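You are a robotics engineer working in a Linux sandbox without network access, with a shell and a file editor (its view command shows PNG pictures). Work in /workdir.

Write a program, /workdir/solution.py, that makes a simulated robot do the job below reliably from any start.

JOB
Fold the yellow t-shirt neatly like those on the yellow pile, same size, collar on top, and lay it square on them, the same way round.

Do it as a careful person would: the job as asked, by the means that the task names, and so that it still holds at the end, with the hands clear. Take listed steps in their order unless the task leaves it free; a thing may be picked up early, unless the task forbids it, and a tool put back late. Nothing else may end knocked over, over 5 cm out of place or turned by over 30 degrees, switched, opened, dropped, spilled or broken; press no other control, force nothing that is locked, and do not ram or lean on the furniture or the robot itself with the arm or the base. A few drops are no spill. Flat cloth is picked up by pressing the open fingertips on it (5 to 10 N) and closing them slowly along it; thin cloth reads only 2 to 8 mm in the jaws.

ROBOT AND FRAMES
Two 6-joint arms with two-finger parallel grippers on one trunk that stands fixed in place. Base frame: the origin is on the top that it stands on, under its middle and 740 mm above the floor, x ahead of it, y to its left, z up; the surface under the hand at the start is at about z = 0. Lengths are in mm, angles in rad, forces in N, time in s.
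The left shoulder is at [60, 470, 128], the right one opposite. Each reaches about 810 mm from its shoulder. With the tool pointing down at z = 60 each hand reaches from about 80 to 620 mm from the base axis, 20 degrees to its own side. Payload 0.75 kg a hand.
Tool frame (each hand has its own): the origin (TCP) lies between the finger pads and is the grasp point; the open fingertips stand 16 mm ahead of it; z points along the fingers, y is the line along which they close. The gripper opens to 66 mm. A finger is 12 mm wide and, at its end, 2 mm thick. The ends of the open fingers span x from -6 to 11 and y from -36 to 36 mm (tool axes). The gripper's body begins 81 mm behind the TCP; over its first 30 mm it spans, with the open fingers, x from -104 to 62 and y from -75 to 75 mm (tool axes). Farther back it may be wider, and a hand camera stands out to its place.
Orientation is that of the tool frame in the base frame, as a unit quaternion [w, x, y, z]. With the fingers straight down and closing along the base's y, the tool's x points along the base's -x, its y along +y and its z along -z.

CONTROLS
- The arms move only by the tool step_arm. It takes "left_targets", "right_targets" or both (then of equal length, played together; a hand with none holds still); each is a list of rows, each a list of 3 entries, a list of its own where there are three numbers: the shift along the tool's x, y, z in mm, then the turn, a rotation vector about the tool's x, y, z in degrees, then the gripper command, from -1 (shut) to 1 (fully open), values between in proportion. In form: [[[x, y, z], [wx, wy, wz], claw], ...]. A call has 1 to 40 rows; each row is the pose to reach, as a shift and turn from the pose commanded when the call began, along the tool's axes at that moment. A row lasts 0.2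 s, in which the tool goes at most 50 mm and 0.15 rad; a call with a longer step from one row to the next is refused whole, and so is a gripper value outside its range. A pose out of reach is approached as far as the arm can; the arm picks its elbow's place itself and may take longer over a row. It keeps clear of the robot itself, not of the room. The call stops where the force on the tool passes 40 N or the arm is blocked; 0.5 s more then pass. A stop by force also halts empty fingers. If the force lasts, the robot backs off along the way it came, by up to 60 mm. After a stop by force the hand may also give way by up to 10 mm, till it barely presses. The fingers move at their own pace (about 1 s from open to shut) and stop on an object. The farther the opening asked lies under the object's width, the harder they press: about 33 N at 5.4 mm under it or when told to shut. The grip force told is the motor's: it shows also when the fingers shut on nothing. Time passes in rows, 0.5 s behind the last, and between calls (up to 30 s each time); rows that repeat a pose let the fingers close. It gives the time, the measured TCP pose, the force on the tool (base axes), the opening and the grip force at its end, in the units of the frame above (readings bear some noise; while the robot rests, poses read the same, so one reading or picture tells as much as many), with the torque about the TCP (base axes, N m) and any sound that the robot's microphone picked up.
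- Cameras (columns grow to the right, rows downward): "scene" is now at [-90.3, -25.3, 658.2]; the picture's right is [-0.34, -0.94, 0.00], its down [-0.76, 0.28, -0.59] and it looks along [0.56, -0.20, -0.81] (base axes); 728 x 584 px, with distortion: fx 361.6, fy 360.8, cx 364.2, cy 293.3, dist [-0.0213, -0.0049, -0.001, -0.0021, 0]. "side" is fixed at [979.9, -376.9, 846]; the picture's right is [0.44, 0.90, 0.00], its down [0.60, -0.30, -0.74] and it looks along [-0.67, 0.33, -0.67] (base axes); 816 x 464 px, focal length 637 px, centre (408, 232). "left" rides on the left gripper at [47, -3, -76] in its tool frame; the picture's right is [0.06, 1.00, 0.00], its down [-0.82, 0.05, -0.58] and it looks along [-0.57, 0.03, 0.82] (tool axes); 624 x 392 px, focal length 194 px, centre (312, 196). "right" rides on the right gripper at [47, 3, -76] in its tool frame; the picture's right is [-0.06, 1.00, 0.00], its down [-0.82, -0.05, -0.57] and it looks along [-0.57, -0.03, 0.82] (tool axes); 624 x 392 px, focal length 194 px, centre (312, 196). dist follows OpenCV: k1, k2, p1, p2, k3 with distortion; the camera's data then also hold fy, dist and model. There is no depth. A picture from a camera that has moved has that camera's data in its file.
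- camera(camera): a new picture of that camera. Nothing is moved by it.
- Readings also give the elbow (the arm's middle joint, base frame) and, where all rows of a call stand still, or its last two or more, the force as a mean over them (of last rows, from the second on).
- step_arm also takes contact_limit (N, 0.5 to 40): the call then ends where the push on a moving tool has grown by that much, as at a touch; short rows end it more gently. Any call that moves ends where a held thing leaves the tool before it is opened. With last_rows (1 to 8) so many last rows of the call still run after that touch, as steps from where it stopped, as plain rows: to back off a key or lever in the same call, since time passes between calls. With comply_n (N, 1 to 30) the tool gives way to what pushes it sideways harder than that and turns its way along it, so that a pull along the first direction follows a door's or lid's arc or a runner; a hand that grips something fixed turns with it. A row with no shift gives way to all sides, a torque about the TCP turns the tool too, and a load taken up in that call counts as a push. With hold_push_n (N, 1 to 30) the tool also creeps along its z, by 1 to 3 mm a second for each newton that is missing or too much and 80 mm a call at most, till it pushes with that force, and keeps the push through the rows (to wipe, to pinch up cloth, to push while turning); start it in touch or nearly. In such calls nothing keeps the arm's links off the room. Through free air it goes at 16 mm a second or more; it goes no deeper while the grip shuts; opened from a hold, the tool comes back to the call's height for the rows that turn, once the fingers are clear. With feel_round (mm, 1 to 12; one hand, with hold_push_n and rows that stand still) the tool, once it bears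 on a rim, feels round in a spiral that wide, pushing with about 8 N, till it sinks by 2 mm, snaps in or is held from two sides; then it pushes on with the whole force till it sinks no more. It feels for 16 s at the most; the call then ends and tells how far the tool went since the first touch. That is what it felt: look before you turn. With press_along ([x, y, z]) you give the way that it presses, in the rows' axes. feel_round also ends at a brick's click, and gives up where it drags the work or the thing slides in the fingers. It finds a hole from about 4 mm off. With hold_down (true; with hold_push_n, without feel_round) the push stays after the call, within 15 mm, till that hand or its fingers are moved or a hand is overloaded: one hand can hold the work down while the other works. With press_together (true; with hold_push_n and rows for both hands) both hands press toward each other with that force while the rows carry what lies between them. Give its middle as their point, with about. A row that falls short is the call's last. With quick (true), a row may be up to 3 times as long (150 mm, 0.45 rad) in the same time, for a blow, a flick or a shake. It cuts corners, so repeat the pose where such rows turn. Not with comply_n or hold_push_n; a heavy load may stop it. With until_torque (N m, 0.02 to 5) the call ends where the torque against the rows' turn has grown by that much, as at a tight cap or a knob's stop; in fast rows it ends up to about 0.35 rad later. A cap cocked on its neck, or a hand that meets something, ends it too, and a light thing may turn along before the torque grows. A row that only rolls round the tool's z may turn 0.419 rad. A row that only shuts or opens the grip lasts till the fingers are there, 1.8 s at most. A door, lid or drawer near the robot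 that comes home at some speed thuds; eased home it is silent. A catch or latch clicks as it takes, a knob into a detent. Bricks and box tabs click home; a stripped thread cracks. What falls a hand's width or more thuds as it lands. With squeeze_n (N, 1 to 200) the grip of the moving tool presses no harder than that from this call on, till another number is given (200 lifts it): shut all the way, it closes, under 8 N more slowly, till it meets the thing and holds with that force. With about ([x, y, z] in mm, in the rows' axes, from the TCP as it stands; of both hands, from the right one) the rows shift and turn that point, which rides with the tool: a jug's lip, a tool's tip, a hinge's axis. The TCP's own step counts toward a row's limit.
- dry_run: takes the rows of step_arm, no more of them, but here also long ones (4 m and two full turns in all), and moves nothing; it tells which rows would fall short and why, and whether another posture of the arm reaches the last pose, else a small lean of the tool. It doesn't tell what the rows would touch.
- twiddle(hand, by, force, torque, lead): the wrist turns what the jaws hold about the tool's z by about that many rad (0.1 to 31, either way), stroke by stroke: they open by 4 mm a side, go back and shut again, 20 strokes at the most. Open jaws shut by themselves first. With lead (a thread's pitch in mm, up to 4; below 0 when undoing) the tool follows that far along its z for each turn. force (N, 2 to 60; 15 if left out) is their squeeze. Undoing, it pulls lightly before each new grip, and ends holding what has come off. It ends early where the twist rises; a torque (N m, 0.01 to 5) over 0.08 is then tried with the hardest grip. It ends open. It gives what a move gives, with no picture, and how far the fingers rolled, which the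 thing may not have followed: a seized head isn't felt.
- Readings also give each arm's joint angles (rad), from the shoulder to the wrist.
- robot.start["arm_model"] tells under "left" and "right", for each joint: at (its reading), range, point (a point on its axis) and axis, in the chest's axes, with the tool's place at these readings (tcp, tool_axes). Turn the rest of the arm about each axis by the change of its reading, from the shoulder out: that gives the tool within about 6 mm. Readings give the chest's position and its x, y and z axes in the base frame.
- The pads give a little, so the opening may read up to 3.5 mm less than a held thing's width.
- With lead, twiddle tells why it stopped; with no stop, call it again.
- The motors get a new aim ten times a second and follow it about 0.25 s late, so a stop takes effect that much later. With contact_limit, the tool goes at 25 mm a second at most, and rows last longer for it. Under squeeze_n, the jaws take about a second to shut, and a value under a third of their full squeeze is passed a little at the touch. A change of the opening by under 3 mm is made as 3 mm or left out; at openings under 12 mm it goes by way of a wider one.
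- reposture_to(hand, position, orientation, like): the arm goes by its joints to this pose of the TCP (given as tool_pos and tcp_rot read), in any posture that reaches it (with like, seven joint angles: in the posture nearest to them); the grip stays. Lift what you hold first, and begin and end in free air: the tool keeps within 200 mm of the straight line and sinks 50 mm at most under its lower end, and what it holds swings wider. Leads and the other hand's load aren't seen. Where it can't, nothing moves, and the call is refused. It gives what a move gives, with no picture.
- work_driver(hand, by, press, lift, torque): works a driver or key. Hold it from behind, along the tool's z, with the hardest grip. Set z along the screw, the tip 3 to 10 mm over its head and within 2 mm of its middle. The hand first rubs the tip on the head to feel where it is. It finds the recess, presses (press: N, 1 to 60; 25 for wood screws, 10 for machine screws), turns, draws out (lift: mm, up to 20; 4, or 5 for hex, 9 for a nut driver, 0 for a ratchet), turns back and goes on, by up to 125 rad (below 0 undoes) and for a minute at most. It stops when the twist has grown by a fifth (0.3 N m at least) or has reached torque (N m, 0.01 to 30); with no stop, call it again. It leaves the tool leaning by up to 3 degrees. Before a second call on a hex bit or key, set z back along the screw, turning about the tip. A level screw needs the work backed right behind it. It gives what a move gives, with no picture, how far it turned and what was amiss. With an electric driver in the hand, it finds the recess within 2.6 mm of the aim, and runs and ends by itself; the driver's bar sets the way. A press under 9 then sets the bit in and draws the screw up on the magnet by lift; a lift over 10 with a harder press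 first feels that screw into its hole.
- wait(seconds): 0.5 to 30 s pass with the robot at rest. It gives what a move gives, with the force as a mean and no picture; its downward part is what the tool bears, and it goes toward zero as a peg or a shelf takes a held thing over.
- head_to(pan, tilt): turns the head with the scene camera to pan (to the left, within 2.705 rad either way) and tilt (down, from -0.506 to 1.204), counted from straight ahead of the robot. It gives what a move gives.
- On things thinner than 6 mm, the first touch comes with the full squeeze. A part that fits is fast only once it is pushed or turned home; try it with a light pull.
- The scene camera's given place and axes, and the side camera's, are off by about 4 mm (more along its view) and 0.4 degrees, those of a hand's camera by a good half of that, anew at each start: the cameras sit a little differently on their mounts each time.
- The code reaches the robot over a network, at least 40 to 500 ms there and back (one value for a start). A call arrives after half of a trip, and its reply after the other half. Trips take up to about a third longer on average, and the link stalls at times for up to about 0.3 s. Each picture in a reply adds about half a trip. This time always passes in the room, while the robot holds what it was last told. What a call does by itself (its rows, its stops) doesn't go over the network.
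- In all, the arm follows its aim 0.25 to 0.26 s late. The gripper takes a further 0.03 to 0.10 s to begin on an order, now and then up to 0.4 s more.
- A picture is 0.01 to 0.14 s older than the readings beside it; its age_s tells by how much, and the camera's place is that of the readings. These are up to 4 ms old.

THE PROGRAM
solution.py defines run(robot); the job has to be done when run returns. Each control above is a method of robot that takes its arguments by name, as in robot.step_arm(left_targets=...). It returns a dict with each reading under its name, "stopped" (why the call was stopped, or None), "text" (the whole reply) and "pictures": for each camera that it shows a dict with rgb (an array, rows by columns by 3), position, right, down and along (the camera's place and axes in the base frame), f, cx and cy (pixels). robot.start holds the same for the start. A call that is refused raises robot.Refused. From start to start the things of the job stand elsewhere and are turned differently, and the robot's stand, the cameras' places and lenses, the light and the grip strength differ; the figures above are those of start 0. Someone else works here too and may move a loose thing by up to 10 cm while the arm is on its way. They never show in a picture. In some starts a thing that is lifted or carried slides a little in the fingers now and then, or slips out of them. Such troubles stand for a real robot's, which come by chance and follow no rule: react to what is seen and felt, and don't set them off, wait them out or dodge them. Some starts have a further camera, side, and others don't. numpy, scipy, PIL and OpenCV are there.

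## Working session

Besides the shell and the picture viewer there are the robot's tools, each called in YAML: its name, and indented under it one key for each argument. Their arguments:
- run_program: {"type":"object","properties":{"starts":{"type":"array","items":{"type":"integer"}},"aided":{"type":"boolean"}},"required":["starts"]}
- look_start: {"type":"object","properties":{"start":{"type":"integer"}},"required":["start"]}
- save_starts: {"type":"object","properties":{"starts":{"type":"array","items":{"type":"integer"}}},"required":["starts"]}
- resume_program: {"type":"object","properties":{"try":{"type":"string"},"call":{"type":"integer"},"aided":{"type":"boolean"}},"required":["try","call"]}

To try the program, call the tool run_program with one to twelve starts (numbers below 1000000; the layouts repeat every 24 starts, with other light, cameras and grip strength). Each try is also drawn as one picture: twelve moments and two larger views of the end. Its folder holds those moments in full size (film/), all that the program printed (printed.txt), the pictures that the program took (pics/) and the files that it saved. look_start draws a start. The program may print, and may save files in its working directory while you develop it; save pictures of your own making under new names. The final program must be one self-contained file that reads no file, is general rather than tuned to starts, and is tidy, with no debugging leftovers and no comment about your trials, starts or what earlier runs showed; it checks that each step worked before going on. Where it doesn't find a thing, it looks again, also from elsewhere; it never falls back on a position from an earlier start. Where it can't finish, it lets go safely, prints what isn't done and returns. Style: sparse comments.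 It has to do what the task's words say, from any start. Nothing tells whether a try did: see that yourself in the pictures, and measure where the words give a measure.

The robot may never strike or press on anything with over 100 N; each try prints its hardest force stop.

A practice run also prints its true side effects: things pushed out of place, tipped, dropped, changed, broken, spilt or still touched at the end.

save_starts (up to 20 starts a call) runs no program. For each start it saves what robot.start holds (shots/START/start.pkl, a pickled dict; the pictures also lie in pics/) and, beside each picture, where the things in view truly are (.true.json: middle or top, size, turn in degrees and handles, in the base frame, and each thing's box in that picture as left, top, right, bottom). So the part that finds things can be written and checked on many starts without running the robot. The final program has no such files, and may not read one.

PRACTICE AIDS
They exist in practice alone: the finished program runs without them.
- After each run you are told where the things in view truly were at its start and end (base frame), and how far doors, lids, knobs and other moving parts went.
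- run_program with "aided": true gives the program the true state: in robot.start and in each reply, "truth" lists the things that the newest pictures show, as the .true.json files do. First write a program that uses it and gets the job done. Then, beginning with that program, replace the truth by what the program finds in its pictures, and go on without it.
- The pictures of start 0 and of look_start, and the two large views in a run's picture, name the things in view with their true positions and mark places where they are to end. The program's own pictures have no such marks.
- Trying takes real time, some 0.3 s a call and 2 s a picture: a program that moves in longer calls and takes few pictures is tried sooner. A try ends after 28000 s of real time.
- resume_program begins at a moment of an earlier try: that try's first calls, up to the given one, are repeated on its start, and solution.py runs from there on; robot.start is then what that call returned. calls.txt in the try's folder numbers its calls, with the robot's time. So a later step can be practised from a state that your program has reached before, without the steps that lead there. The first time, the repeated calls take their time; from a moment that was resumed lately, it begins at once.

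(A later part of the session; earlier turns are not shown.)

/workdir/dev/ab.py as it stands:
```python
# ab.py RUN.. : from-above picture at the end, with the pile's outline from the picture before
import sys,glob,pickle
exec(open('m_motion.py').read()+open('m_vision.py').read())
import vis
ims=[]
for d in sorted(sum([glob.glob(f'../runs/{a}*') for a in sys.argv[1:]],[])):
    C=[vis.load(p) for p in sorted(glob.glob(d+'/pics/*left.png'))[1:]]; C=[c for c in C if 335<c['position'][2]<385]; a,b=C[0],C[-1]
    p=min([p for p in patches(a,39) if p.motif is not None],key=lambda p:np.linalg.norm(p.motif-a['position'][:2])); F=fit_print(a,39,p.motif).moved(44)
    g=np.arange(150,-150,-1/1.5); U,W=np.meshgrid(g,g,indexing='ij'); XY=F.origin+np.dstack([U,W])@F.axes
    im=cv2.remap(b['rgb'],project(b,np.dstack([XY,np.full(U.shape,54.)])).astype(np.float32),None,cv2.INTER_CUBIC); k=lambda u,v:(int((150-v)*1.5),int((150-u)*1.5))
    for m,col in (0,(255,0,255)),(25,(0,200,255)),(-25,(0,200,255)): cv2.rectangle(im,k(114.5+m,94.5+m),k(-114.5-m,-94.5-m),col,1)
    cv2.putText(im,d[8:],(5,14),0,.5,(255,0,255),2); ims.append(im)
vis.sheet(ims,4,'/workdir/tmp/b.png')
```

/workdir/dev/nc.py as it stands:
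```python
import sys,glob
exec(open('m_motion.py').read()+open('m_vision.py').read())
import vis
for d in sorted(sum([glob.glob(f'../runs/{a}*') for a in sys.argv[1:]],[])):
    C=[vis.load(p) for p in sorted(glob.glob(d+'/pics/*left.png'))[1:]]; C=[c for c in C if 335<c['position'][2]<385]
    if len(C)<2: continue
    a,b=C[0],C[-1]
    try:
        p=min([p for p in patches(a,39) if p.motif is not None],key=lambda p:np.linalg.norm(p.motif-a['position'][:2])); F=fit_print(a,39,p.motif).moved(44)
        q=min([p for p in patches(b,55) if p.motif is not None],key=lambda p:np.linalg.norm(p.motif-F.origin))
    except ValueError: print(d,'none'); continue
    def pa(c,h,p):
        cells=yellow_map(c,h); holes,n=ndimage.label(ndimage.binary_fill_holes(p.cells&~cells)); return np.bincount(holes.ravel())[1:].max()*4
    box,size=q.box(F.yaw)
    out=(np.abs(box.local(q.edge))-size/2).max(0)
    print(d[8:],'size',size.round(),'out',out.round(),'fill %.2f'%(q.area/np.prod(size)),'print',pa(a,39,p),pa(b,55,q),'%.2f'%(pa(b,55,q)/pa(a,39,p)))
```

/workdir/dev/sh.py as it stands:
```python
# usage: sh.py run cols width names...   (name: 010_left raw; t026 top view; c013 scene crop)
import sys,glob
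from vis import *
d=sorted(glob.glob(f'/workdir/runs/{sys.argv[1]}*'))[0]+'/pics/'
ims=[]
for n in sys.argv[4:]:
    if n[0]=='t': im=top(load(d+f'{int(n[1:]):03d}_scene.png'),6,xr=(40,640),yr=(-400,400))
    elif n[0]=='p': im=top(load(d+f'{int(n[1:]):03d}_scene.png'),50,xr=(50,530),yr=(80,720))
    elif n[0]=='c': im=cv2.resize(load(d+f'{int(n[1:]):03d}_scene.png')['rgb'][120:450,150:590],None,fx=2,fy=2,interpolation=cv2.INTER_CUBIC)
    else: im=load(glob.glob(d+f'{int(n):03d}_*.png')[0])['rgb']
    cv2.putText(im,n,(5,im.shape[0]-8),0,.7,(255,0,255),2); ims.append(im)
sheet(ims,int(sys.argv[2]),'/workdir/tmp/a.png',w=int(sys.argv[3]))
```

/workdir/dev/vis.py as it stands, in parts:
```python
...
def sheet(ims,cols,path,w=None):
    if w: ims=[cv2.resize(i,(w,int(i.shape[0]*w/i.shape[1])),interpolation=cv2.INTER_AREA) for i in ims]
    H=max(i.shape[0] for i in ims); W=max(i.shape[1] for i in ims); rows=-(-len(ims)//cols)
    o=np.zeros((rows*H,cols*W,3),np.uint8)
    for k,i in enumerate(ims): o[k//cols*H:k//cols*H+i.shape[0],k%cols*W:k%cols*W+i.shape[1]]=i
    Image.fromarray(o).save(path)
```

```bash
cd /workdir/dev; python3 lb.py 060; python3 nc.py 060; python3 ab.py 060
```

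```text
60_106 pile 367 610 4 sw -113 | land 10 9 -5.5 (-6.7) | end 11 4 -6.0 (-2.7) | d 6 5 n2
60_105 pile 348 551 -2 sw -104 | land 7 14 -2.5 (-9.2) | end 9 12 -4.5 (-4.9) | d 5 4 n2
60_107 pile 331 437 6 sw -55 | land 4 1 2.5 (1.2) | end 4 1 2.5 (1.2) | d 8 8 n0
60_96 pile 349 335 3 sw -45 | land 7 -5 2.5 (-0.1) | end 7 -5 2.5 (-0.1) | d 5 1 n0
60_102 pile 242 231 -18 sw -31 | land 4 -7 4.5 (5.0) | end 4 -5 3.5 (5.2) | d 8 6 n1
60_100 pile 291 270 -5 sw -30 | land 8 -0 2.5 (2.6) | end 8 -0 2.5 (2.6) | d 6 4 n0
60_103 pile 250 288 -10 sw -12 | land 9 -5 1.5 (-2.4) | end 9 -5 1.5 (-2.4) | d 5 12 n0
60_104 pile 330 414 29 sw -11 | land 1 7 -2.0 (-5.7) | end 4 5 -2.0 (-2.2) | d 3 -2 n1
60_97 pile 254 240 13 sw 6 | land 7 -3 1.5 (1.1) | end 7 -3 1.5 (1.1) | d 7 9 n0
60_99 pile 208 268 -8 sw 20 | land 10 8 -6.5 (-9.5) | end 10 4 -2.5 (-2.1) | d 4 1 n1
60_98 pile 213 254 20 sw 36 | land 4 4 -9.0 (-8.1) | end 5 4 -10.5 (-1.5) | d 3 14 n1
60_101 pile 222 282 28 sw 53 | land -7 -13 3.5 (-3.3) | end 0 -7 0.5 (-1.7) | d 6 10 n1
60.0 [ 5.4  0.8 -0.6 -2.9  6.5  0.4 -0.9 -0.6  5.5  5.9] [4.6 7.5 4.2 4.7 2.9 5.5 4.1 2.6 1.7 4.6]
060_start100 size [214. 179.] out [5. 4.] fill 1.00 print 8188 8700 1.06
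060_start101 size [217. 187.] out [10.  5.] fill 1.00 print 8368 7820 0.93
060_start102 size [223. 185.] out [10.  3.] fill 0.99 print 8404 8408 1.00
060_start103 size [215. 186.] out [13.  4.] fill 1.00 print 8312 8644 1.04
060_start104 size [212. 173.] out [9. 2.] fill 1.01 print 8204 8144 0.99
060_start105 size [219. 184.] out [8. 2.] fill 1.00 print 8640 8420 0.97
060_start106 size [218. 182.] out [6. 2.] fill 1.00 print 8556 8088 0.95
060_start107 size [215. 181.] out [5. 5.] fill 1.00 print 8412 8812 1.05
060_start96 size [214. 177.] out [9. 6.] fill 1.00 print 8444 7984 0.95
060_start97 size [214. 183.] out [9. 1.] fill 1.00 print 8120 8444 1.04
060_start98 size [208. 188.] out [6. 6.] fill 1.00 print 8352 8096 0.97
060_start99 size [216. 179.] out [7. 2.] fill 1.00 print 8464 8416 0.99
```

View /workdir/tmp/b.png

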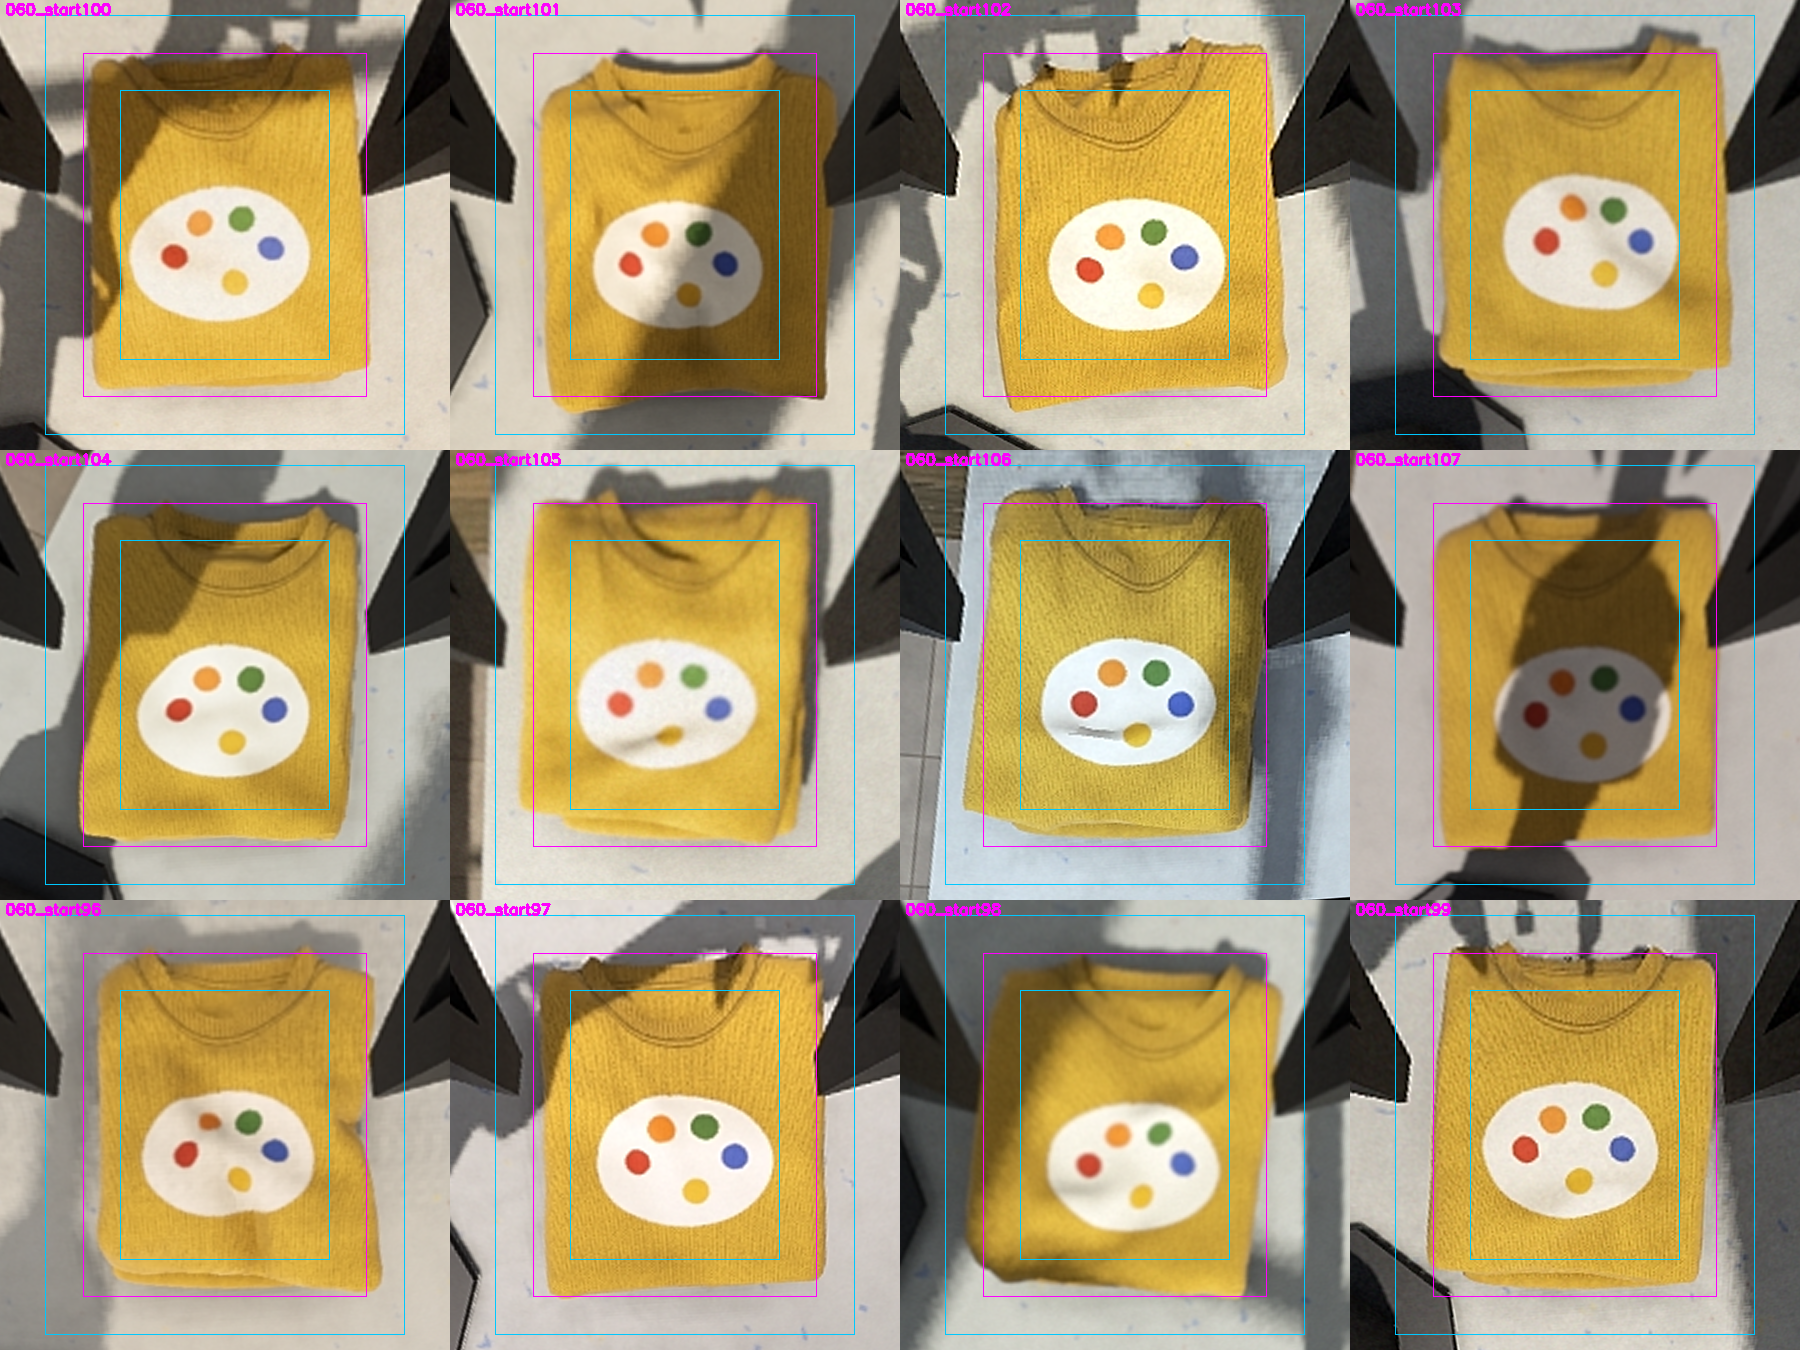

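```bash
cd /workdir/dev; ls ../runs/060_start98/film | tr '\n' ' '; python3 - <<'E'
from PIL import Image
import numpy as np, vis
ims=[]
for s in (96,98,105):
    im=np.array(Image.open(f'../runs/060_start{s}/film.png').convert('RGB')); print(im.shape); ims.append(im[int(im.shape[0]*0.6):])
vis.sheet(ims,1,'/workdir/tmp/a.png',w=1300)
E
```

```text
00_0s.png 01_24s.png 02_30s.png 03_64s.png 04_80s.png 05_98s.png 06_111s.png 07_130s.png 08_145s.png 09_170s.png 10_190s.png 11_232s.png (1000, 1280, 3)
(1000, 1280, 3)
(1000, 1280, 3)
```

View /workdir/tmp/a.png

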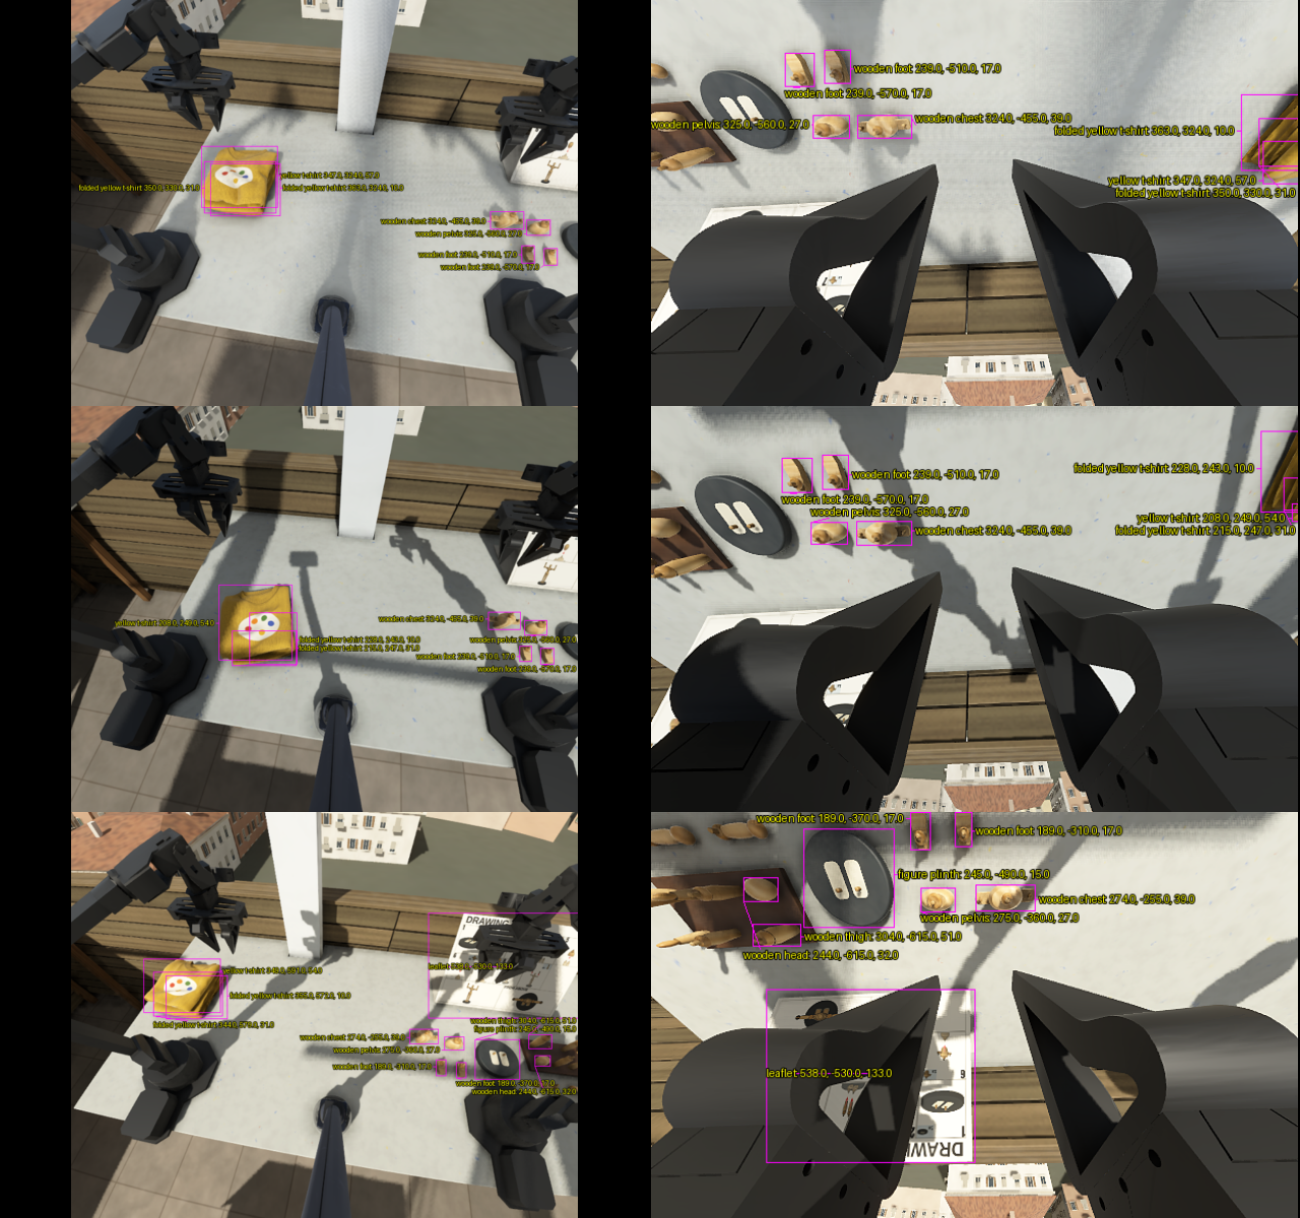

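run_program:
  starts: [60,61,62,63,64,65,66,67,68,69,70,71]

```text
start 60: the program ran to its end; ended at 193 s after 104 calls; force stops 0; side effects: none; picture: runs/061_start60/film.png
truly, at the start (base frame, mm): yellow t-shirt middle [418.0, 85.0, 2.0], its own corners (two of the hem, then the upper outer ends) [[153.0, 189.0, 2.0], [234.0, -134.0, 2.0], [591.0, -132.0, 3.0], [467.0, 357.0, 3.0]], the middle of its top edge [615.0, 134.0, 2.0], 100% lying open; wooden chest middle [324.0, -305.0, 39.0], turned -90.0 degrees; folded yellow t-shirt middle [354.0, 477.0, 31.0], turned -72.0 degrees; folded yellow t-shirt middle [367.0, 477.0, 10.0], turned -74.0 degrees; wooden foot middle [239.0, -360.0, 17.0], turned -90.0 degrees; wooden pelvis middle [325.0, -410.0, 27.0], turned -90.0 degrees
truly, at the end (base frame, mm): yellow t-shirt middle [355.0, 484.0, 55.0], its own corners (two of the hem, then the upper outer ends) [[421.0, 526.0, 43.0], [438.0, 440.0, 49.0], [387.0, 528.0, 52.0], [387.0, 454.0, 42.0]], the middle of its top edge [468.0, 515.0, 38.0], 28% lying open; wooden chest middle [324.0, -305.0, 39.0], turned -90.0 degrees; wooden foot middle [239.0, -360.0, 17.0], turned -90.0 degrees; wooden pelvis middle [325.0, -410.0, 27.0], turned -90.0 degrees; wooden foot middle [239.0, -420.0, 17.0], turned -90.0 degrees; folded yellow t-shirt middle [355.0, 480.0, 31.0], turned -71.0 degrees; folded yellow t-shirt middle [368.0, 479.0, 10.0], turned -74.0 degrees; figure plinth middle [295.0, -540.0, 15.0], turned -90.0 degrees
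The shirt lies folded on the pile.

start 61: the program ran to its end; ended at 206 s after 111 calls; force stops 0; side effects: none; picture: runs/061_start61/film.png
truly, at the start (base frame, mm): yellow t-shirt middle [405.0, -55.0, 2.0], its own corners (two of the hem, then the upper outer ends) [[149.0, 70.0, 2.0], [205.0, -258.0, 2.0], [561.0, -284.0, 3.0], [476.0, 213.0, 3.0]], the middle of its top edge [605.0, -21.0, 2.0], 100% lying open; folded yellow t-shirt middle [255.0, 260.0, 31.0], turned -94.0 degrees; folded yellow t-shirt middle [265.0, 247.0, 10.0], turned -97.0 degrees; wooden chest middle [324.0, -455.0, 39.0], turned -90.0 degrees; wooden foot middle [239.0, -510.0, 17.0], turned -90.0 degrees; wooden pelvis middle [325.0, -560.0, 27.0], turned -90.0 degrees; wooden foot middle [239.0, -570.0, 17.0], turned -90.0 degrees
truly, at the end (base frame, mm): yellow t-shirt middle [245.0, 261.0, 54.0], its own corners (two of the hem, then the upper outer ends) [[313.0, 291.0, 43.0], [343.0, 239.0, 49.0], [285.0, 301.0, 65.0], [260.0, 238.0, 43.0]], the middle of its top edge [361.0, 260.0, 43.0], 28% lying open; folded yellow t-shirt middle [255.0, 260.0, 31.0], turned -94.0 degrees; folded yellow t-shirt middle [265.0, 247.0, 10.0], turned -97.0 degrees; wooden chest middle [324.0, -455.0, 39.0], turned -90.0 degrees; wooden foot middle [239.0, -510.0, 17.0], turned -90.0 degrees; wooden pelvis middle [325.0, -560.0, 27.0], turned -90.0 degrees; wooden foot middle [239.0, -570.0, 17.0], turned -90.0 degrees
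The shirt lies folded on the pile.

start 62: the program ran to its end; ended at 217 s after 121 calls; force stops 0; side effects: none; picture: runs/061_start62/film.png
truly, at the start (base frame, mm): yellow t-shirt middle [402.0, -113.0, 2.0], its own corners (two of the hem, then the upper outer ends) [[192.0, 80.0, 2.0], [152.0, -250.0, 2.0], [486.0, -377.0, 3.0], [546.0, 124.0, 3.0]], the middle of its top edge [603.0, -137.0, 2.0], 100% lying open; wooden chest middle [324.0, -455.0, 39.0], turned -90.0 degrees; folded yellow t-shirt middle [296.0, 330.0, 31.0], turned -62.0 degrees; folded yellow t-shirt middle [308.0, 325.0, 10.0], turned -64.0 degrees; wooden foot middle [239.0, -510.0, 17.0], turned -90.0 degrees; wooden pelvis middle [325.0, -560.0, 27.0], turned -90.0 degrees; wooden foot middle [239.0, -570.0, 17.0], turned -90.0 degrees
truly, at the end (base frame, mm): yellow t-shirt middle [294.0, 308.0, 44.0], its own corners (two of the hem, then the upper outer ends) [[337.0, 397.0, 44.0], [407.0, 241.0, 2.0], [331.0, 239.0, 1.0], [319.0, 321.0, 46.0]], the middle of its top edge [391.0, 381.0, 43.0], 37% lying open; folded yellow t-shirt middle [296.0, 331.0, 31.0], turned -62.0 degrees; folded yellow t-shirt middle [308.0, 325.0, 10.0], turned -64.0 degrees; wooden chest middle [324.0, -455.0, 39.0], turned -90.0 degrees; wooden foot middle [239.0, -510.0, 17.0], turned -90.0 degrees; wooden pelvis middle [325.0, -560.0, 27.0], turned -90.0 degrees; wooden foot middle [239.0, -570.0, 17.0], turned -90.0 degrees
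Stopped: the shirt covers 211 by 235 mm and lies up to 6 mm off. Not done: squaring the shirt with the pile.

start 63: the program ran to its end; ended at 194 s after 111 calls; force stops 0; side effects: none; picture: runs/061_start63/film.png
truly, at the start (base frame, mm): yellow t-shirt middle [415.0, 121.0, 2.0], its own corners (two of the hem, then the upper outer ends) [[154.0, 237.0, 2.0], [222.0, -89.0, 2.0], [579.0, -102.0, 3.0], [476.0, 392.0, 3.0]], the middle of its top edge [614.0, 163.0, 2.0], 100% lying open; wooden chest middle [324.0, -255.0, 39.0], turned -90.0 degrees; wooden foot middle [239.0, -310.0, 17.0], turned -90.0 degrees; wooden pelvis middle [325.0, -360.0, 27.0], turned -90.0 degrees; wooden foot middle [239.0, -370.0, 17.0], turned -90.0 degrees; folded yellow t-shirt middle [290.0, 524.0, 31.0], turned -79.0 degrees; folded yellow t-shirt middle [305.0, 528.0, 10.0], turned -80.0 degrees
truly, at the end (base frame, mm): yellow t-shirt middle [287.0, 526.0, 54.0], its own corners (two of the hem, then the upper outer ends) [[363.0, 562.0, 43.0], [369.0, 509.0, 50.0], [312.0, 574.0, 51.0], [316.0, 483.0, 43.0]], the middle of its top edge [398.0, 550.0, 43.0], 26% lying open; wooden chest middle [324.0, -255.0, 39.0], turned -90.0 degrees; wooden pelvis middle [325.0, -360.0, 27.0], turned -90.0 degrees; wooden foot middle [239.0, -310.0, 17.0], turned -90.0 degrees; wooden foot middle [239.0, -370.0, 17.0], turned -90.0 degrees; figure plinth middle [295.0, -490.0, 15.0], turned -90.0 degrees; folded yellow t-shirt middle [290.0, 524.0, 31.0], turned -79.0 degrees; folded yellow t-shirt middle [305.0, 529.0, 10.0], turned -80.0 degrees; wooden thigh middle [354.0, -615.0, 51.0], turned -90.0 degrees; wooden head middle [294.0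, -615.0, 32.0], turned -90.0 degrees; leaflet middle [588.0, -530.0, 133.0], turned -90.0 degrees; wooden upper arm middle [227.0, -620.0, 13.0], turned -90.0 degrees; wooden shin middle [294.0, -668.0, 47.0], turned -90.0 degrees
The shirt lies folded on the pile.

start 64: the program ran to its end; ended at 255 s after 113 calls; force stops 0; side effects: none; picture: runs/061_start64/film.png
truly, at the start (base frame, mm): yellow t-shirt middle [372.0, -74.0, 2.0], its own corners (two of the hem, then the upper outer ends) [[109.0, 36.0, 2.0], [185.0, -289.0, 2.0], [541.0, -293.0, 3.0], [426.0, 198.0, 3.0]], the middle of its top edge [569.0, -27.0, 2.0], 100% lying open; folded yellow t-shirt middle [252.0, 261.0, 31.0], turned -57.0 degrees; folded yellow t-shirt middle [263.0, 257.0, 10.0], turned -60.0 degrees; wooden chest middle [324.0, -455.0, 39.0], turned -90.0 degrees; wooden foot middle [239.0, -510.0, 17.0], turned -90.0 degrees
truly, at the end (base frame, mm): yellow t-shirt middle [247.0, 255.0, 56.0], its own corners (two of the hem, then the upper outer ends) [[270.0, 335.0, 43.0], [343.0, 269.0, 47.0], [261.0, 295.0, 50.0], [281.0, 251.0, 42.0]], the middle of its top edge [342.0, 321.0, 43.0], 27% lying open; folded yellow t-shirt middle [252.0, 261.0, 31.0], turned -57.0 degrees; folded yellow t-shirt middle [263.0, 257.0, 10.0], turned -60.0 degrees; wooden chest middle [324.0, -455.0, 39.0], turned -90.0 degrees; wooden foot middle [239.0, -510.0, 17.0], turned -90.0 degrees; wooden pelvis middle [325.0, -560.0, 27.0], turned -90.0 degrees; wooden foot middle [239.0, -570.0, 17.0], turned -90.0 degrees
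The shirt lies folded on the pile.

start 65: the program ran to its end; ended at 258 s after 118 calls; force stops 0; side effects: none; picture: runs/061_start65/film.png
truly, at the start (base frame, mm): yellow t-shirt middle [318.0, -21.0, 2.0], its own corners (two of the hem, then the upper outer ends) [[115.0, 179.0, 2.0], [64.0, -150.0, 2.0], [393.0, -288.0, 3.0], [470.0, 211.0, 3.0]], the middle of its top edge [519.0, -52.0, 2.0], 100% lying open; wooden chest middle [274.0, -405.0, 39.0], turned -90.0 degrees; folded yellow t-shirt middle [433.0, 409.0, 31.0], turned -107.0 degrees; folded yellow t-shirt middle [440.0, 399.0, 10.0], turned -110.0 degrees; wooden foot middle [189.0, -460.0, 17.0], turned -90.0 degrees; wooden pelvis middle [275.0, -510.0, 27.0], turned -90.0 degrees
truly, at the end (base frame, mm): yellow t-shirt middle [420.0, 410.0, 54.0], its own corners (two of the hem, then the upper outer ends) [[501.0, 413.0, 43.0], [502.0, 385.0, 44.0], [459.0, 442.0, 51.0], [423.0, 384.0, 45.0]], the middle of its top edge [534.0, 381.0, 43.0], 28% lying open; wooden chest middle [274.0, -405.0, 39.0], turned -90.0 degrees; folded yellow t-shirt middle [434.0, 410.0, 31.0], turned -107.0 degrees; folded yellow t-shirt middle [440.0, 400.0, 10.0], turned -110.0 degrees; wooden foot middle [189.0, -460.0, 17.0], turned -90.0 degrees; wooden pelvis middle [275.0, -510.0, 27.0], turned -90.0 degrees; wooden foot middle [189.0, -520.0, 17.0], turned -90.0 degrees
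The shirt lies folded on the pile.

start 66: the program ran to its end; ended at 199 s after 106 calls; force stops 0; side effects: none; picture: runs/061_start66/film.png
truly, at the start (base frame, mm): yellow t-shirt middle [427.0, -86.0, 2.0], its own corners (two of the hem, then the upper outer ends) [[158.0, 9.0, 2.0], [251.0, -310.0, 2.0], [607.0, -297.0, 3.0], [467.0, 188.0, 3.0]], the middle of its top edge [622.0, -30.0, 2.0], 100% lying open; folded yellow t-shirt middle [286.0, 328.0, 31.0], turned -113.0 degrees; folded yellow t-shirt middle [291.0, 322.0, 10.0], turned -115.0 degrees; wooden chest middle [324.0, -455.0, 39.0], turned -90.0 degrees; wooden foot middle [239.0, -510.0, 17.0], turned -90.0 degrees; wooden pelvis middle [325.0, -560.0, 27.0], turned -90.0 degrees; wooden foot middle [239.0, -570.0, 17.0], turned -90.0 degrees
truly, at the end (base frame, mm): yellow t-shirt middle [276.0, 323.0, 56.0], its own corners (two of the hem, then the upper outer ends) [[346.0, 345.0, 45.0], [350.0, 261.0, 44.0], [329.0, 330.0, 59.0], [280.0, 294.0, 43.0]], the middle of its top edge [388.0, 283.0, 43.0], 29% lying open; folded yellow t-shirt middle [286.0, 328.0, 31.0], turned -113.0 degrees; folded yellow t-shirt middle [291.0, 322.0, 10.0], turned -115.0 degrees; wooden chest middle [324.0, -455.0, 39.0], turned -90.0 degrees; wooden foot middle [239.0, -510.0, 17.0], turned -90.0 degrees; wooden pelvis middle [325.0, -560.0, 27.0], turned -90.0 degrees; wooden foot middle [239.0, -570.0, 17.0], turned -90.0 degrees
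The shirt lies folded on the pile.

start 67: the program ran to its end; ended at 199 s after 112 calls; force stops 0; side effects: none; picture: runs/061_start67/film.png
truly, at the start (base frame, mm): yellow t-shirt middle [399.0, -89.0, 2.0], its own corners (two of the hem, then the upper outer ends) [[211.0, 125.0, 2.0], [136.0, -199.0, 2.0], [454.0, -361.0, 3.0], [567.0, 131.0, 3.0]], the middle of its top edge [597.0, -135.0, 2.0], 100% lying open; folded yellow t-shirt middle [223.0, 267.0, 31.0], turned -68.0 degrees; folded yellow t-shirt middle [236.0, 265.0, 10.0], turned -71.0 degrees; wooden chest middle [324.0, -455.0, 39.0], turned -90.0 degrees; wooden foot middle [239.0, -510.0, 17.0], turned -90.0 degrees
truly, at the end (base frame, mm): yellow t-shirt middle [220.0, 264.0, 54.0], its own corners (two of the hem, then the upper outer ends) [[279.0, 316.0, 43.0], [319.0, 263.0, 51.0], [242.0, 314.0, 53.0], [243.0, 240.0, 43.0]], the middle of its top edge [325.0, 309.0, 43.0], 28% lying open; folded yellow t-shirt middle [223.0, 267.0, 31.0], turned -68.0 degrees; folded yellow t-shirt middle [236.0, 265.0, 10.0], turned -71.0 degrees; wooden chest middle [324.0, -455.0, 39.0], turned -90.0 degrees; wooden foot middle [239.0, -510.0, 17.0], turned -90.0 degrees; wooden pelvis middle [325.0, -560.0, 27.0], turned -90.0 degrees; wooden foot middle [239.0, -570.0, 17.0], turned -90.0 degrees
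The shirt lies folded on the pile.

start 68: the program ran to its end; ended at 227 s after 117 calls; force stops 0; side effects: none; picture: runs/061_start68/film.png
truly, at the start (base frame, mm): yellow t-shirt middle [380.0, 74.0, 2.0], its own corners (two of the hem, then the upper outer ends) [[176.0, 273.0, 2.0], [126.0, -56.0, 2.0], [456.0, -192.0, 3.0], [531.0, 307.0, 3.0]], the middle of its top edge [581.0, 44.0, 2.0], 100% lying open; wooden chest middle [274.0, -305.0, 39.0], turned -90.0 degrees; folded yellow t-shirt middle [298.0, 480.0, 31.0], turned -84.0 degrees; folded yellow t-shirt middle [311.0, 477.0, 10.0], turned -87.0 degrees; wooden foot middle [189.0, -360.0, 17.0], turned -90.0 degrees; wooden pelvis middle [275.0, -410.0, 27.0], turned -90.0 degrees; wooden foot middle [189.0, -420.0, 17.0], turned -90.0 degrees
truly, at the end (base frame, mm): yellow t-shirt middle [293.0, 471.0, 55.0], its own corners (two of the hem, then the upper outer ends) [[368.0, 497.0, 43.0], [372.0, 460.0, 48.0], [328.0, 511.0, 56.0], [306.0, 435.0, 42.0]], the middle of its top edge [409.0, 485.0, 43.0], 27% lying open; wooden chest middle [274.0, -305.0, 39.0], turned -90.0 degrees; wooden pelvis middle [275.0, -410.0, 27.0], turned -90.0 degrees; wooden foot middle [189.0, -360.0, 17.0], turned -90.0 degrees; folded yellow t-shirt middle [298.0, 480.0, 31.0], turned -84.0 degrees; wooden foot middle [189.0, -420.0, 17.0], turned -90.0 degrees; folded yellow t-shirt middle [311.0, 477.0, 10.0], turned -87.0 degrees; figure plinth middle [245.0, -540.0, 15.0], turned -90.0 degrees; leaflet middle [538.0, -580.0, 133.0], turned -90.0 degrees; wooden thigh middle [304.0, -665.0, 51.0], turned -90.0 degrees
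The shirt lies folded on the pile.

start 69: the program ran to its end; ended at 231 s after 112 calls; force stops 0; side effects: none; picture: runs/061_start69/film.png
truly, at the start (base frame, mm): yellow t-shirt middle [368.0, -100.0, 2.0], its own corners (two of the hem, then the upper outer ends) [[136.0, 66.0, 2.0], [137.0, -267.0, 2.0], [484.0, -352.0, 3.0], [482.0, 153.0, 3.0]], the middle of its top edge [571.0, -99.0, 2.0], 100% lying open; folded yellow t-shirt middle [264.0, 286.0, 31.0], turned -57.0 degrees; folded yellow t-shirt middle [275.0, 282.0, 10.0], turned -59.0 degrees; wooden chest middle [324.0, -455.0, 39.0], turned -90.0 degrees; wooden foot middle [239.0, -510.0, 17.0], turned -90.0 degrees; wooden pelvis middle [325.0, -560.0, 27.0], turned -90.0 degrees; wooden foot middle [239.0, -570.0, 17.0], turned -90.0 degrees
truly, at the end (base frame, mm): yellow t-shirt middle [262.0, 278.0, 55.0], its own corners (two of the hem, then the upper outer ends) [[325.0, 330.0, 43.0], [350.0, 294.0, 43.0], [276.0, 336.0, 58.0], [296.0, 252.0, 43.0]], the middle of its top edge [361.0, 343.0, 46.0], 27% lying open; folded yellow t-shirt middle [264.0, 286.0, 31.0], turned -57.0 degrees; folded yellow t-shirt middle [275.0, 282.0, 10.0], turned -59.0 degrees; wooden chest middle [324.0, -455.0, 39.0], turned -90.0 degrees; wooden foot middle [239.0, -510.0, 17.0], turned -90.0 degrees; wooden pelvis middle [325.0, -560.0, 27.0], turned -90.0 degrees; wooden foot middle [239.0, -570.0, 17.0], turned -90.0 degrees
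The shirt lies folded on the pile.

start 70: the program ran to its end; ended at 201 s after 109 calls; force stops 0; side effects: none; picture: runs/061_start70/film.png
truly, at the start (base frame, mm): yellow t-shirt middle [362.0, 53.0, 2.0], its own corners (two of the hem, then the upper outer ends) [[119.0, 203.0, 2.0], [143.0, -130.0, 2.0], [495.0, -190.0, 3.0], [458.0, 313.0, 3.0]], the middle of its top edge [564.0, 68.0, 2.0], 100% lying open; leaflet middle [538.0, -580.0, 133.0], turned -90.0 degrees; wooden pelvis middle [275.0, -410.0, 27.0], turned -90.0 degrees; figure plinth middle [245.0, -540.0, 15.0], turned -90.0 degrees; wooden thigh middle [304.0, -665.0, 51.0], turned -90.0 degrees; wooden chest middle [274.0, -305.0, 39.0], turned -90.0 degrees; wooden foot middle [189.0, -420.0, 17.0], turned -90.0 degrees; wooden foot middle [189.0, -360.0, 17.0], turned -90.0 degrees; wooden upper arm middle [177.0, -670.0, 13.0], turned -90.0 degrees; peg board middle [274.0, -745.0, 11.0], turned -90.0 degrees; folded yellow t-shirt middle [297.0, 515.0, 31.0], turned -107.0 degrees; folded yellow t-shirt middle [303.0, 505.0, 10.0], turned -109.0 degrees
truly, at the end (base frame, mm): yellow t-shirt middle [304.0, 519.0, 54.0], its own corners (two of the hem, then the upper outer ends) [[384.0, 521.0, 44.0], [380.0, 480.0, 52.0], [351.0, 536.0, 57.0], [321.0, 476.0, 43.0]], the middle of its top edge [411.0, 485.0, 36.0], 27% lying open; wooden chest middle [274.0, -305.0, 39.0], turned -90.0 degrees; wooden pelvis middle [275.0, -410.0, 27.0], turned -90.0 degrees; wooden foot middle [189.0, -360.0, 17.0], turned -90.0 degrees; wooden foot middle [189.0, -420.0, 17.0], turned -90.0 degrees; folded yellow t-shirt middle [297.0, 515.0, 31.0],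 turned -107.0 degrees; folded yellow t-shirt middle [303.0, 505.0, 10.0], turned -109.0 degrees; figure plinth middle [245.0, -540.0, 15.0], turned -90.0 degrees; leaflet middle [538.0, -580.0, 133.0], turned -90.0 degrees; wooden thigh middle [304.0, -665.0, 51.0], turned -90.0 degrees
The shirt lies folded on the pile.

start 71: the program ran to its end; ended at 229 s after 116 calls; force stops 0; side effects: none; picture: runs/061_start71/film.png
truly, at the start (base frame, mm): yellow t-shirt middle [364.0, 112.0, 2.0], its own corners (two of the hem, then the upper outer ends) [[107.0, 235.0, 2.0], [166.0, -93.0, 2.0], [522.0, -116.0, 3.0], [432.0, 381.0, 3.0]], the middle of its top edge [564.0, 148.0, 2.0], 100% lying open; folded yellow t-shirt middle [296.0, 517.0, 31.0], turned -68.0 degrees; wooden chest middle [324.0, -255.0, 39.0], turned -90.0 degrees; folded yellow t-shirt middle [309.0, 514.0, 10.0], turned -70.0 degrees; wooden foot middle [239.0, -310.0, 17.0], turned -90.0 degrees; wooden pelvis middle [325.0, -360.0, 27.0], turned -90.0 degrees; wooden foot middle [239.0, -370.0, 17.0], turned -90.0 degrees
truly, at the end (base frame, mm): yellow t-shirt middle [282.0, 535.0, 54.0], its own corners (two of the hem, then the upper outer ends) [[361.0, 569.0, 44.0], [359.0, 557.0, 43.0], [294.0, 576.0, 53.0], [309.0, 488.0, 43.0]], the middle of its top edge [398.0, 559.0, 43.0], 26% lying open; wooden chest middle [324.0, -255.0, 39.0], turned -90.0 degrees; wooden pelvis middle [325.0, -360.0, 27.0], turned -90.0 degrees; wooden foot middle [239.0, -310.0, 17.0], turned -90.0 degrees; wooden foot middle [239.0, -370.0, 17.0], turned -90.0 degrees; figure plinth middle [295.0, -490.0, 15.0], turned -90.0 degrees; folded yellow t-shirt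 middle [296.0, 517.0, 31.0], turned -68.0 degrees; folded yellow t-shirt middle [309.0, 514.0, 10.0], turned -70.0 degrees; wooden thigh middle [354.0, -615.0, 51.0], turned -90.0 degrees; wooden head middle [294.0, -615.0, 32.0], turned -90.0 degrees; leaflet middle [588.0, -530.0, 133.0], turned -90.0 degrees; wooden upper arm middle [227.0, -620.0, 13.0], turned -90.0 degrees; wooden shin middle [294.0, -668.0, 47.0], turned -90.0 degrees
The shirt lies folded on the pile.
```

```bash
cd /workdir/dev; python3 lb.py 061; python3 ab.py 061; python3 - <<'E'
from PIL import Image
im=Image.open('/workdir/tmp/b.png'); im.resize((1400,1050),Image.LANCZOS).save('/workdir/tmp/b.png')
E
ls ../runs/061_start62/pics/*scene.png | sed 's/.*\///' | tr '\n' ' '
```

```text
61_65 pile 432 425 -14 sw -99 | land -5 -4 7.0 (6.0) | end 0 -3 3.5 (3.9) | d 6 6 n2
61_70 pile 305 492 -14 sw -97 | land 2 7 3.0 (1.9) | end 7 7 2.5 (0.0) | d 5 1 n1
61_60 pile 353 501 15 sw -67 | land 9 6 -1.5 (-2.2) | end 9 6 -1.5 (-2.2) | d 4 9 n0
61_66 pile 298 324 -22 sw -62 | land 3 -8 3.0 (-0.0) | end 3 -8 3.0 (-0.0) | d 6 13 n0
61_63 pile 287 526 13 sw -59 | land -2 6 1.0 (1.2) | end 6 2 1.5 (1.0) | d 5 -3 n1
61_68 pile 301 470 5 sw -51 | land 4 -11 -4.0 (-2.5) | end 5 -8 -2.0 (-1.5) | d 5 5 n2
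61_71 pile 289 509 22 sw -26 | land 3 13 -3.5 (-10.3) | end 5 12 -2.0 (-6.0) | d 3 9 n2
61_61 pile 256 253 -3 sw -14 | land -3 2 5.5 (4.4) | end -1 2 6.0 (0.7) | d 3 5 n1
61_62 pile 300 306 26 sw 7 | land -3 -41 -1.0 (4.7) | end 5 -16 3.5 (-1.2) | d 2 60 n2
61_67 pile 240 274 21 sw 30 | land 2 -10 2.0 (-0.1) | end 4 -0 1.0 (-4.6) | d 5 6 n1
61_69 pile 269 305 33 sw 32 | land -3 -9 1.0 (0.1) | end 3 -5 -1.0 (-1.9) | d 0 -0 n1
61_64 pile 247 268 37 sw 38 | land -6 -11 -1.5 (-5.0) | end 2 -5 -1.0 (-3.4) | d 2 4 n1
61.0 [ 0.  -5.   0.9 -0.2  4.  -1.3  1.1 -1.3  3.9  9.6] [ 4.4 13.6  3.3  4.3  2.8  7.3  2.5  2.6  1.7 15.8]
000_scene.png 003_scene.png 016_scene.png 017_scene.png 019_scene.png 035_scene.png 036_scene.png 038_scene.png 054_scene.png 055_scene.png 057_scene.png 074_scene.png 075_scene.png 077_scene.png 082_scene.png 086_scene.png 090_scene.png 105_scene.png 107_scene.png 
```

View /workdir/tmp/b.png

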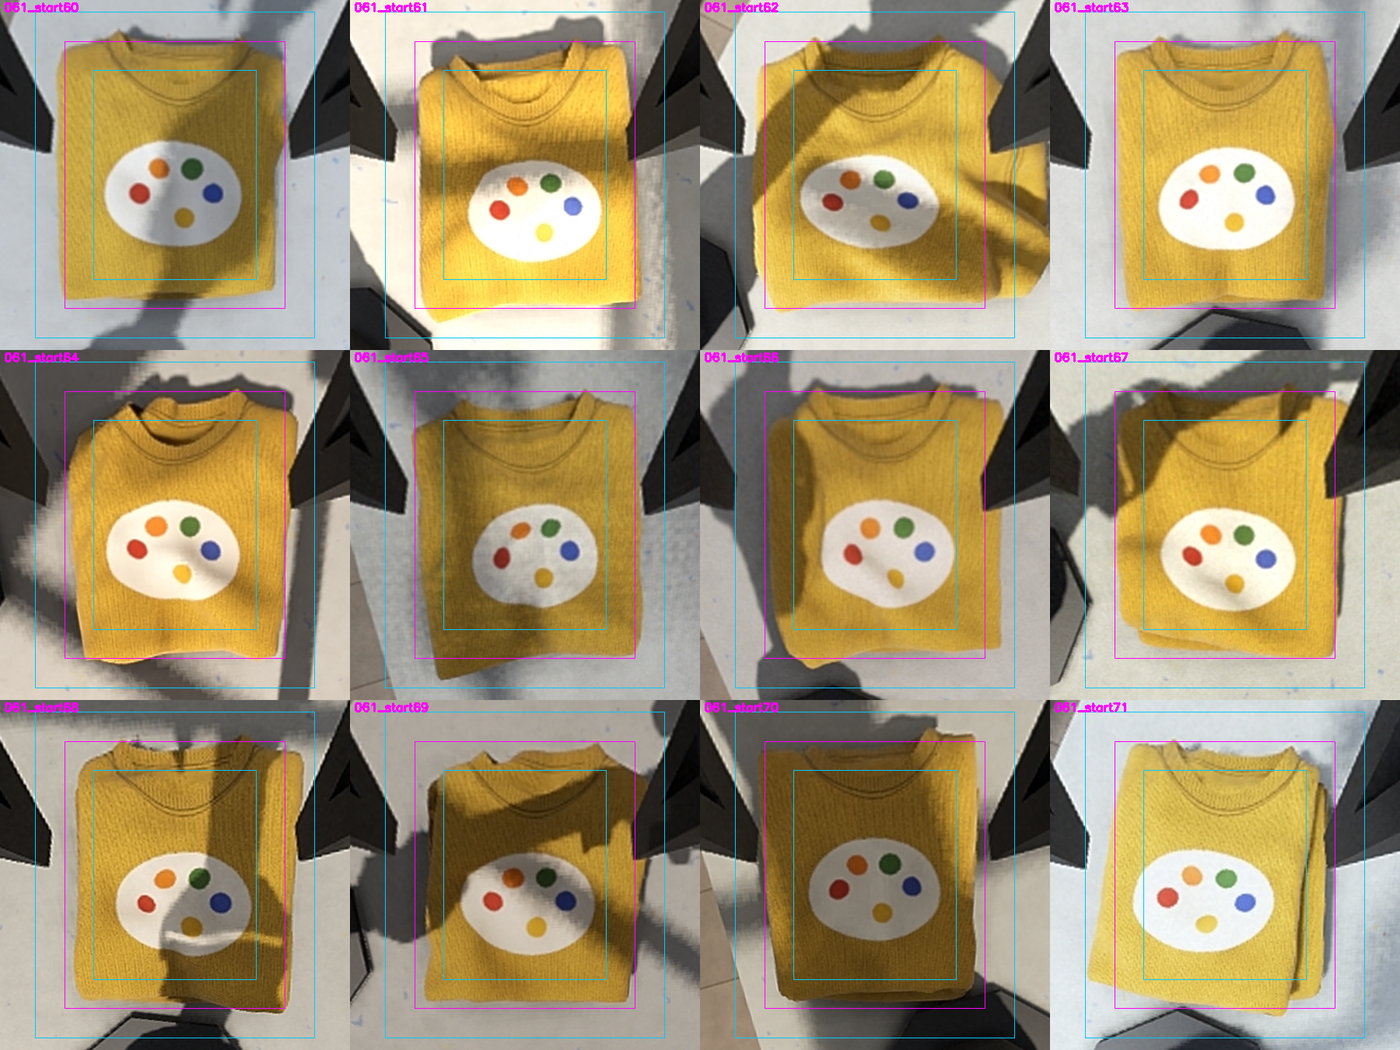

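```bash
cd /workdir/dev; python3 sh.py 061_start62 3 480 c35 c54 c74 c90 c105 c107
```

```text
(no output)
```

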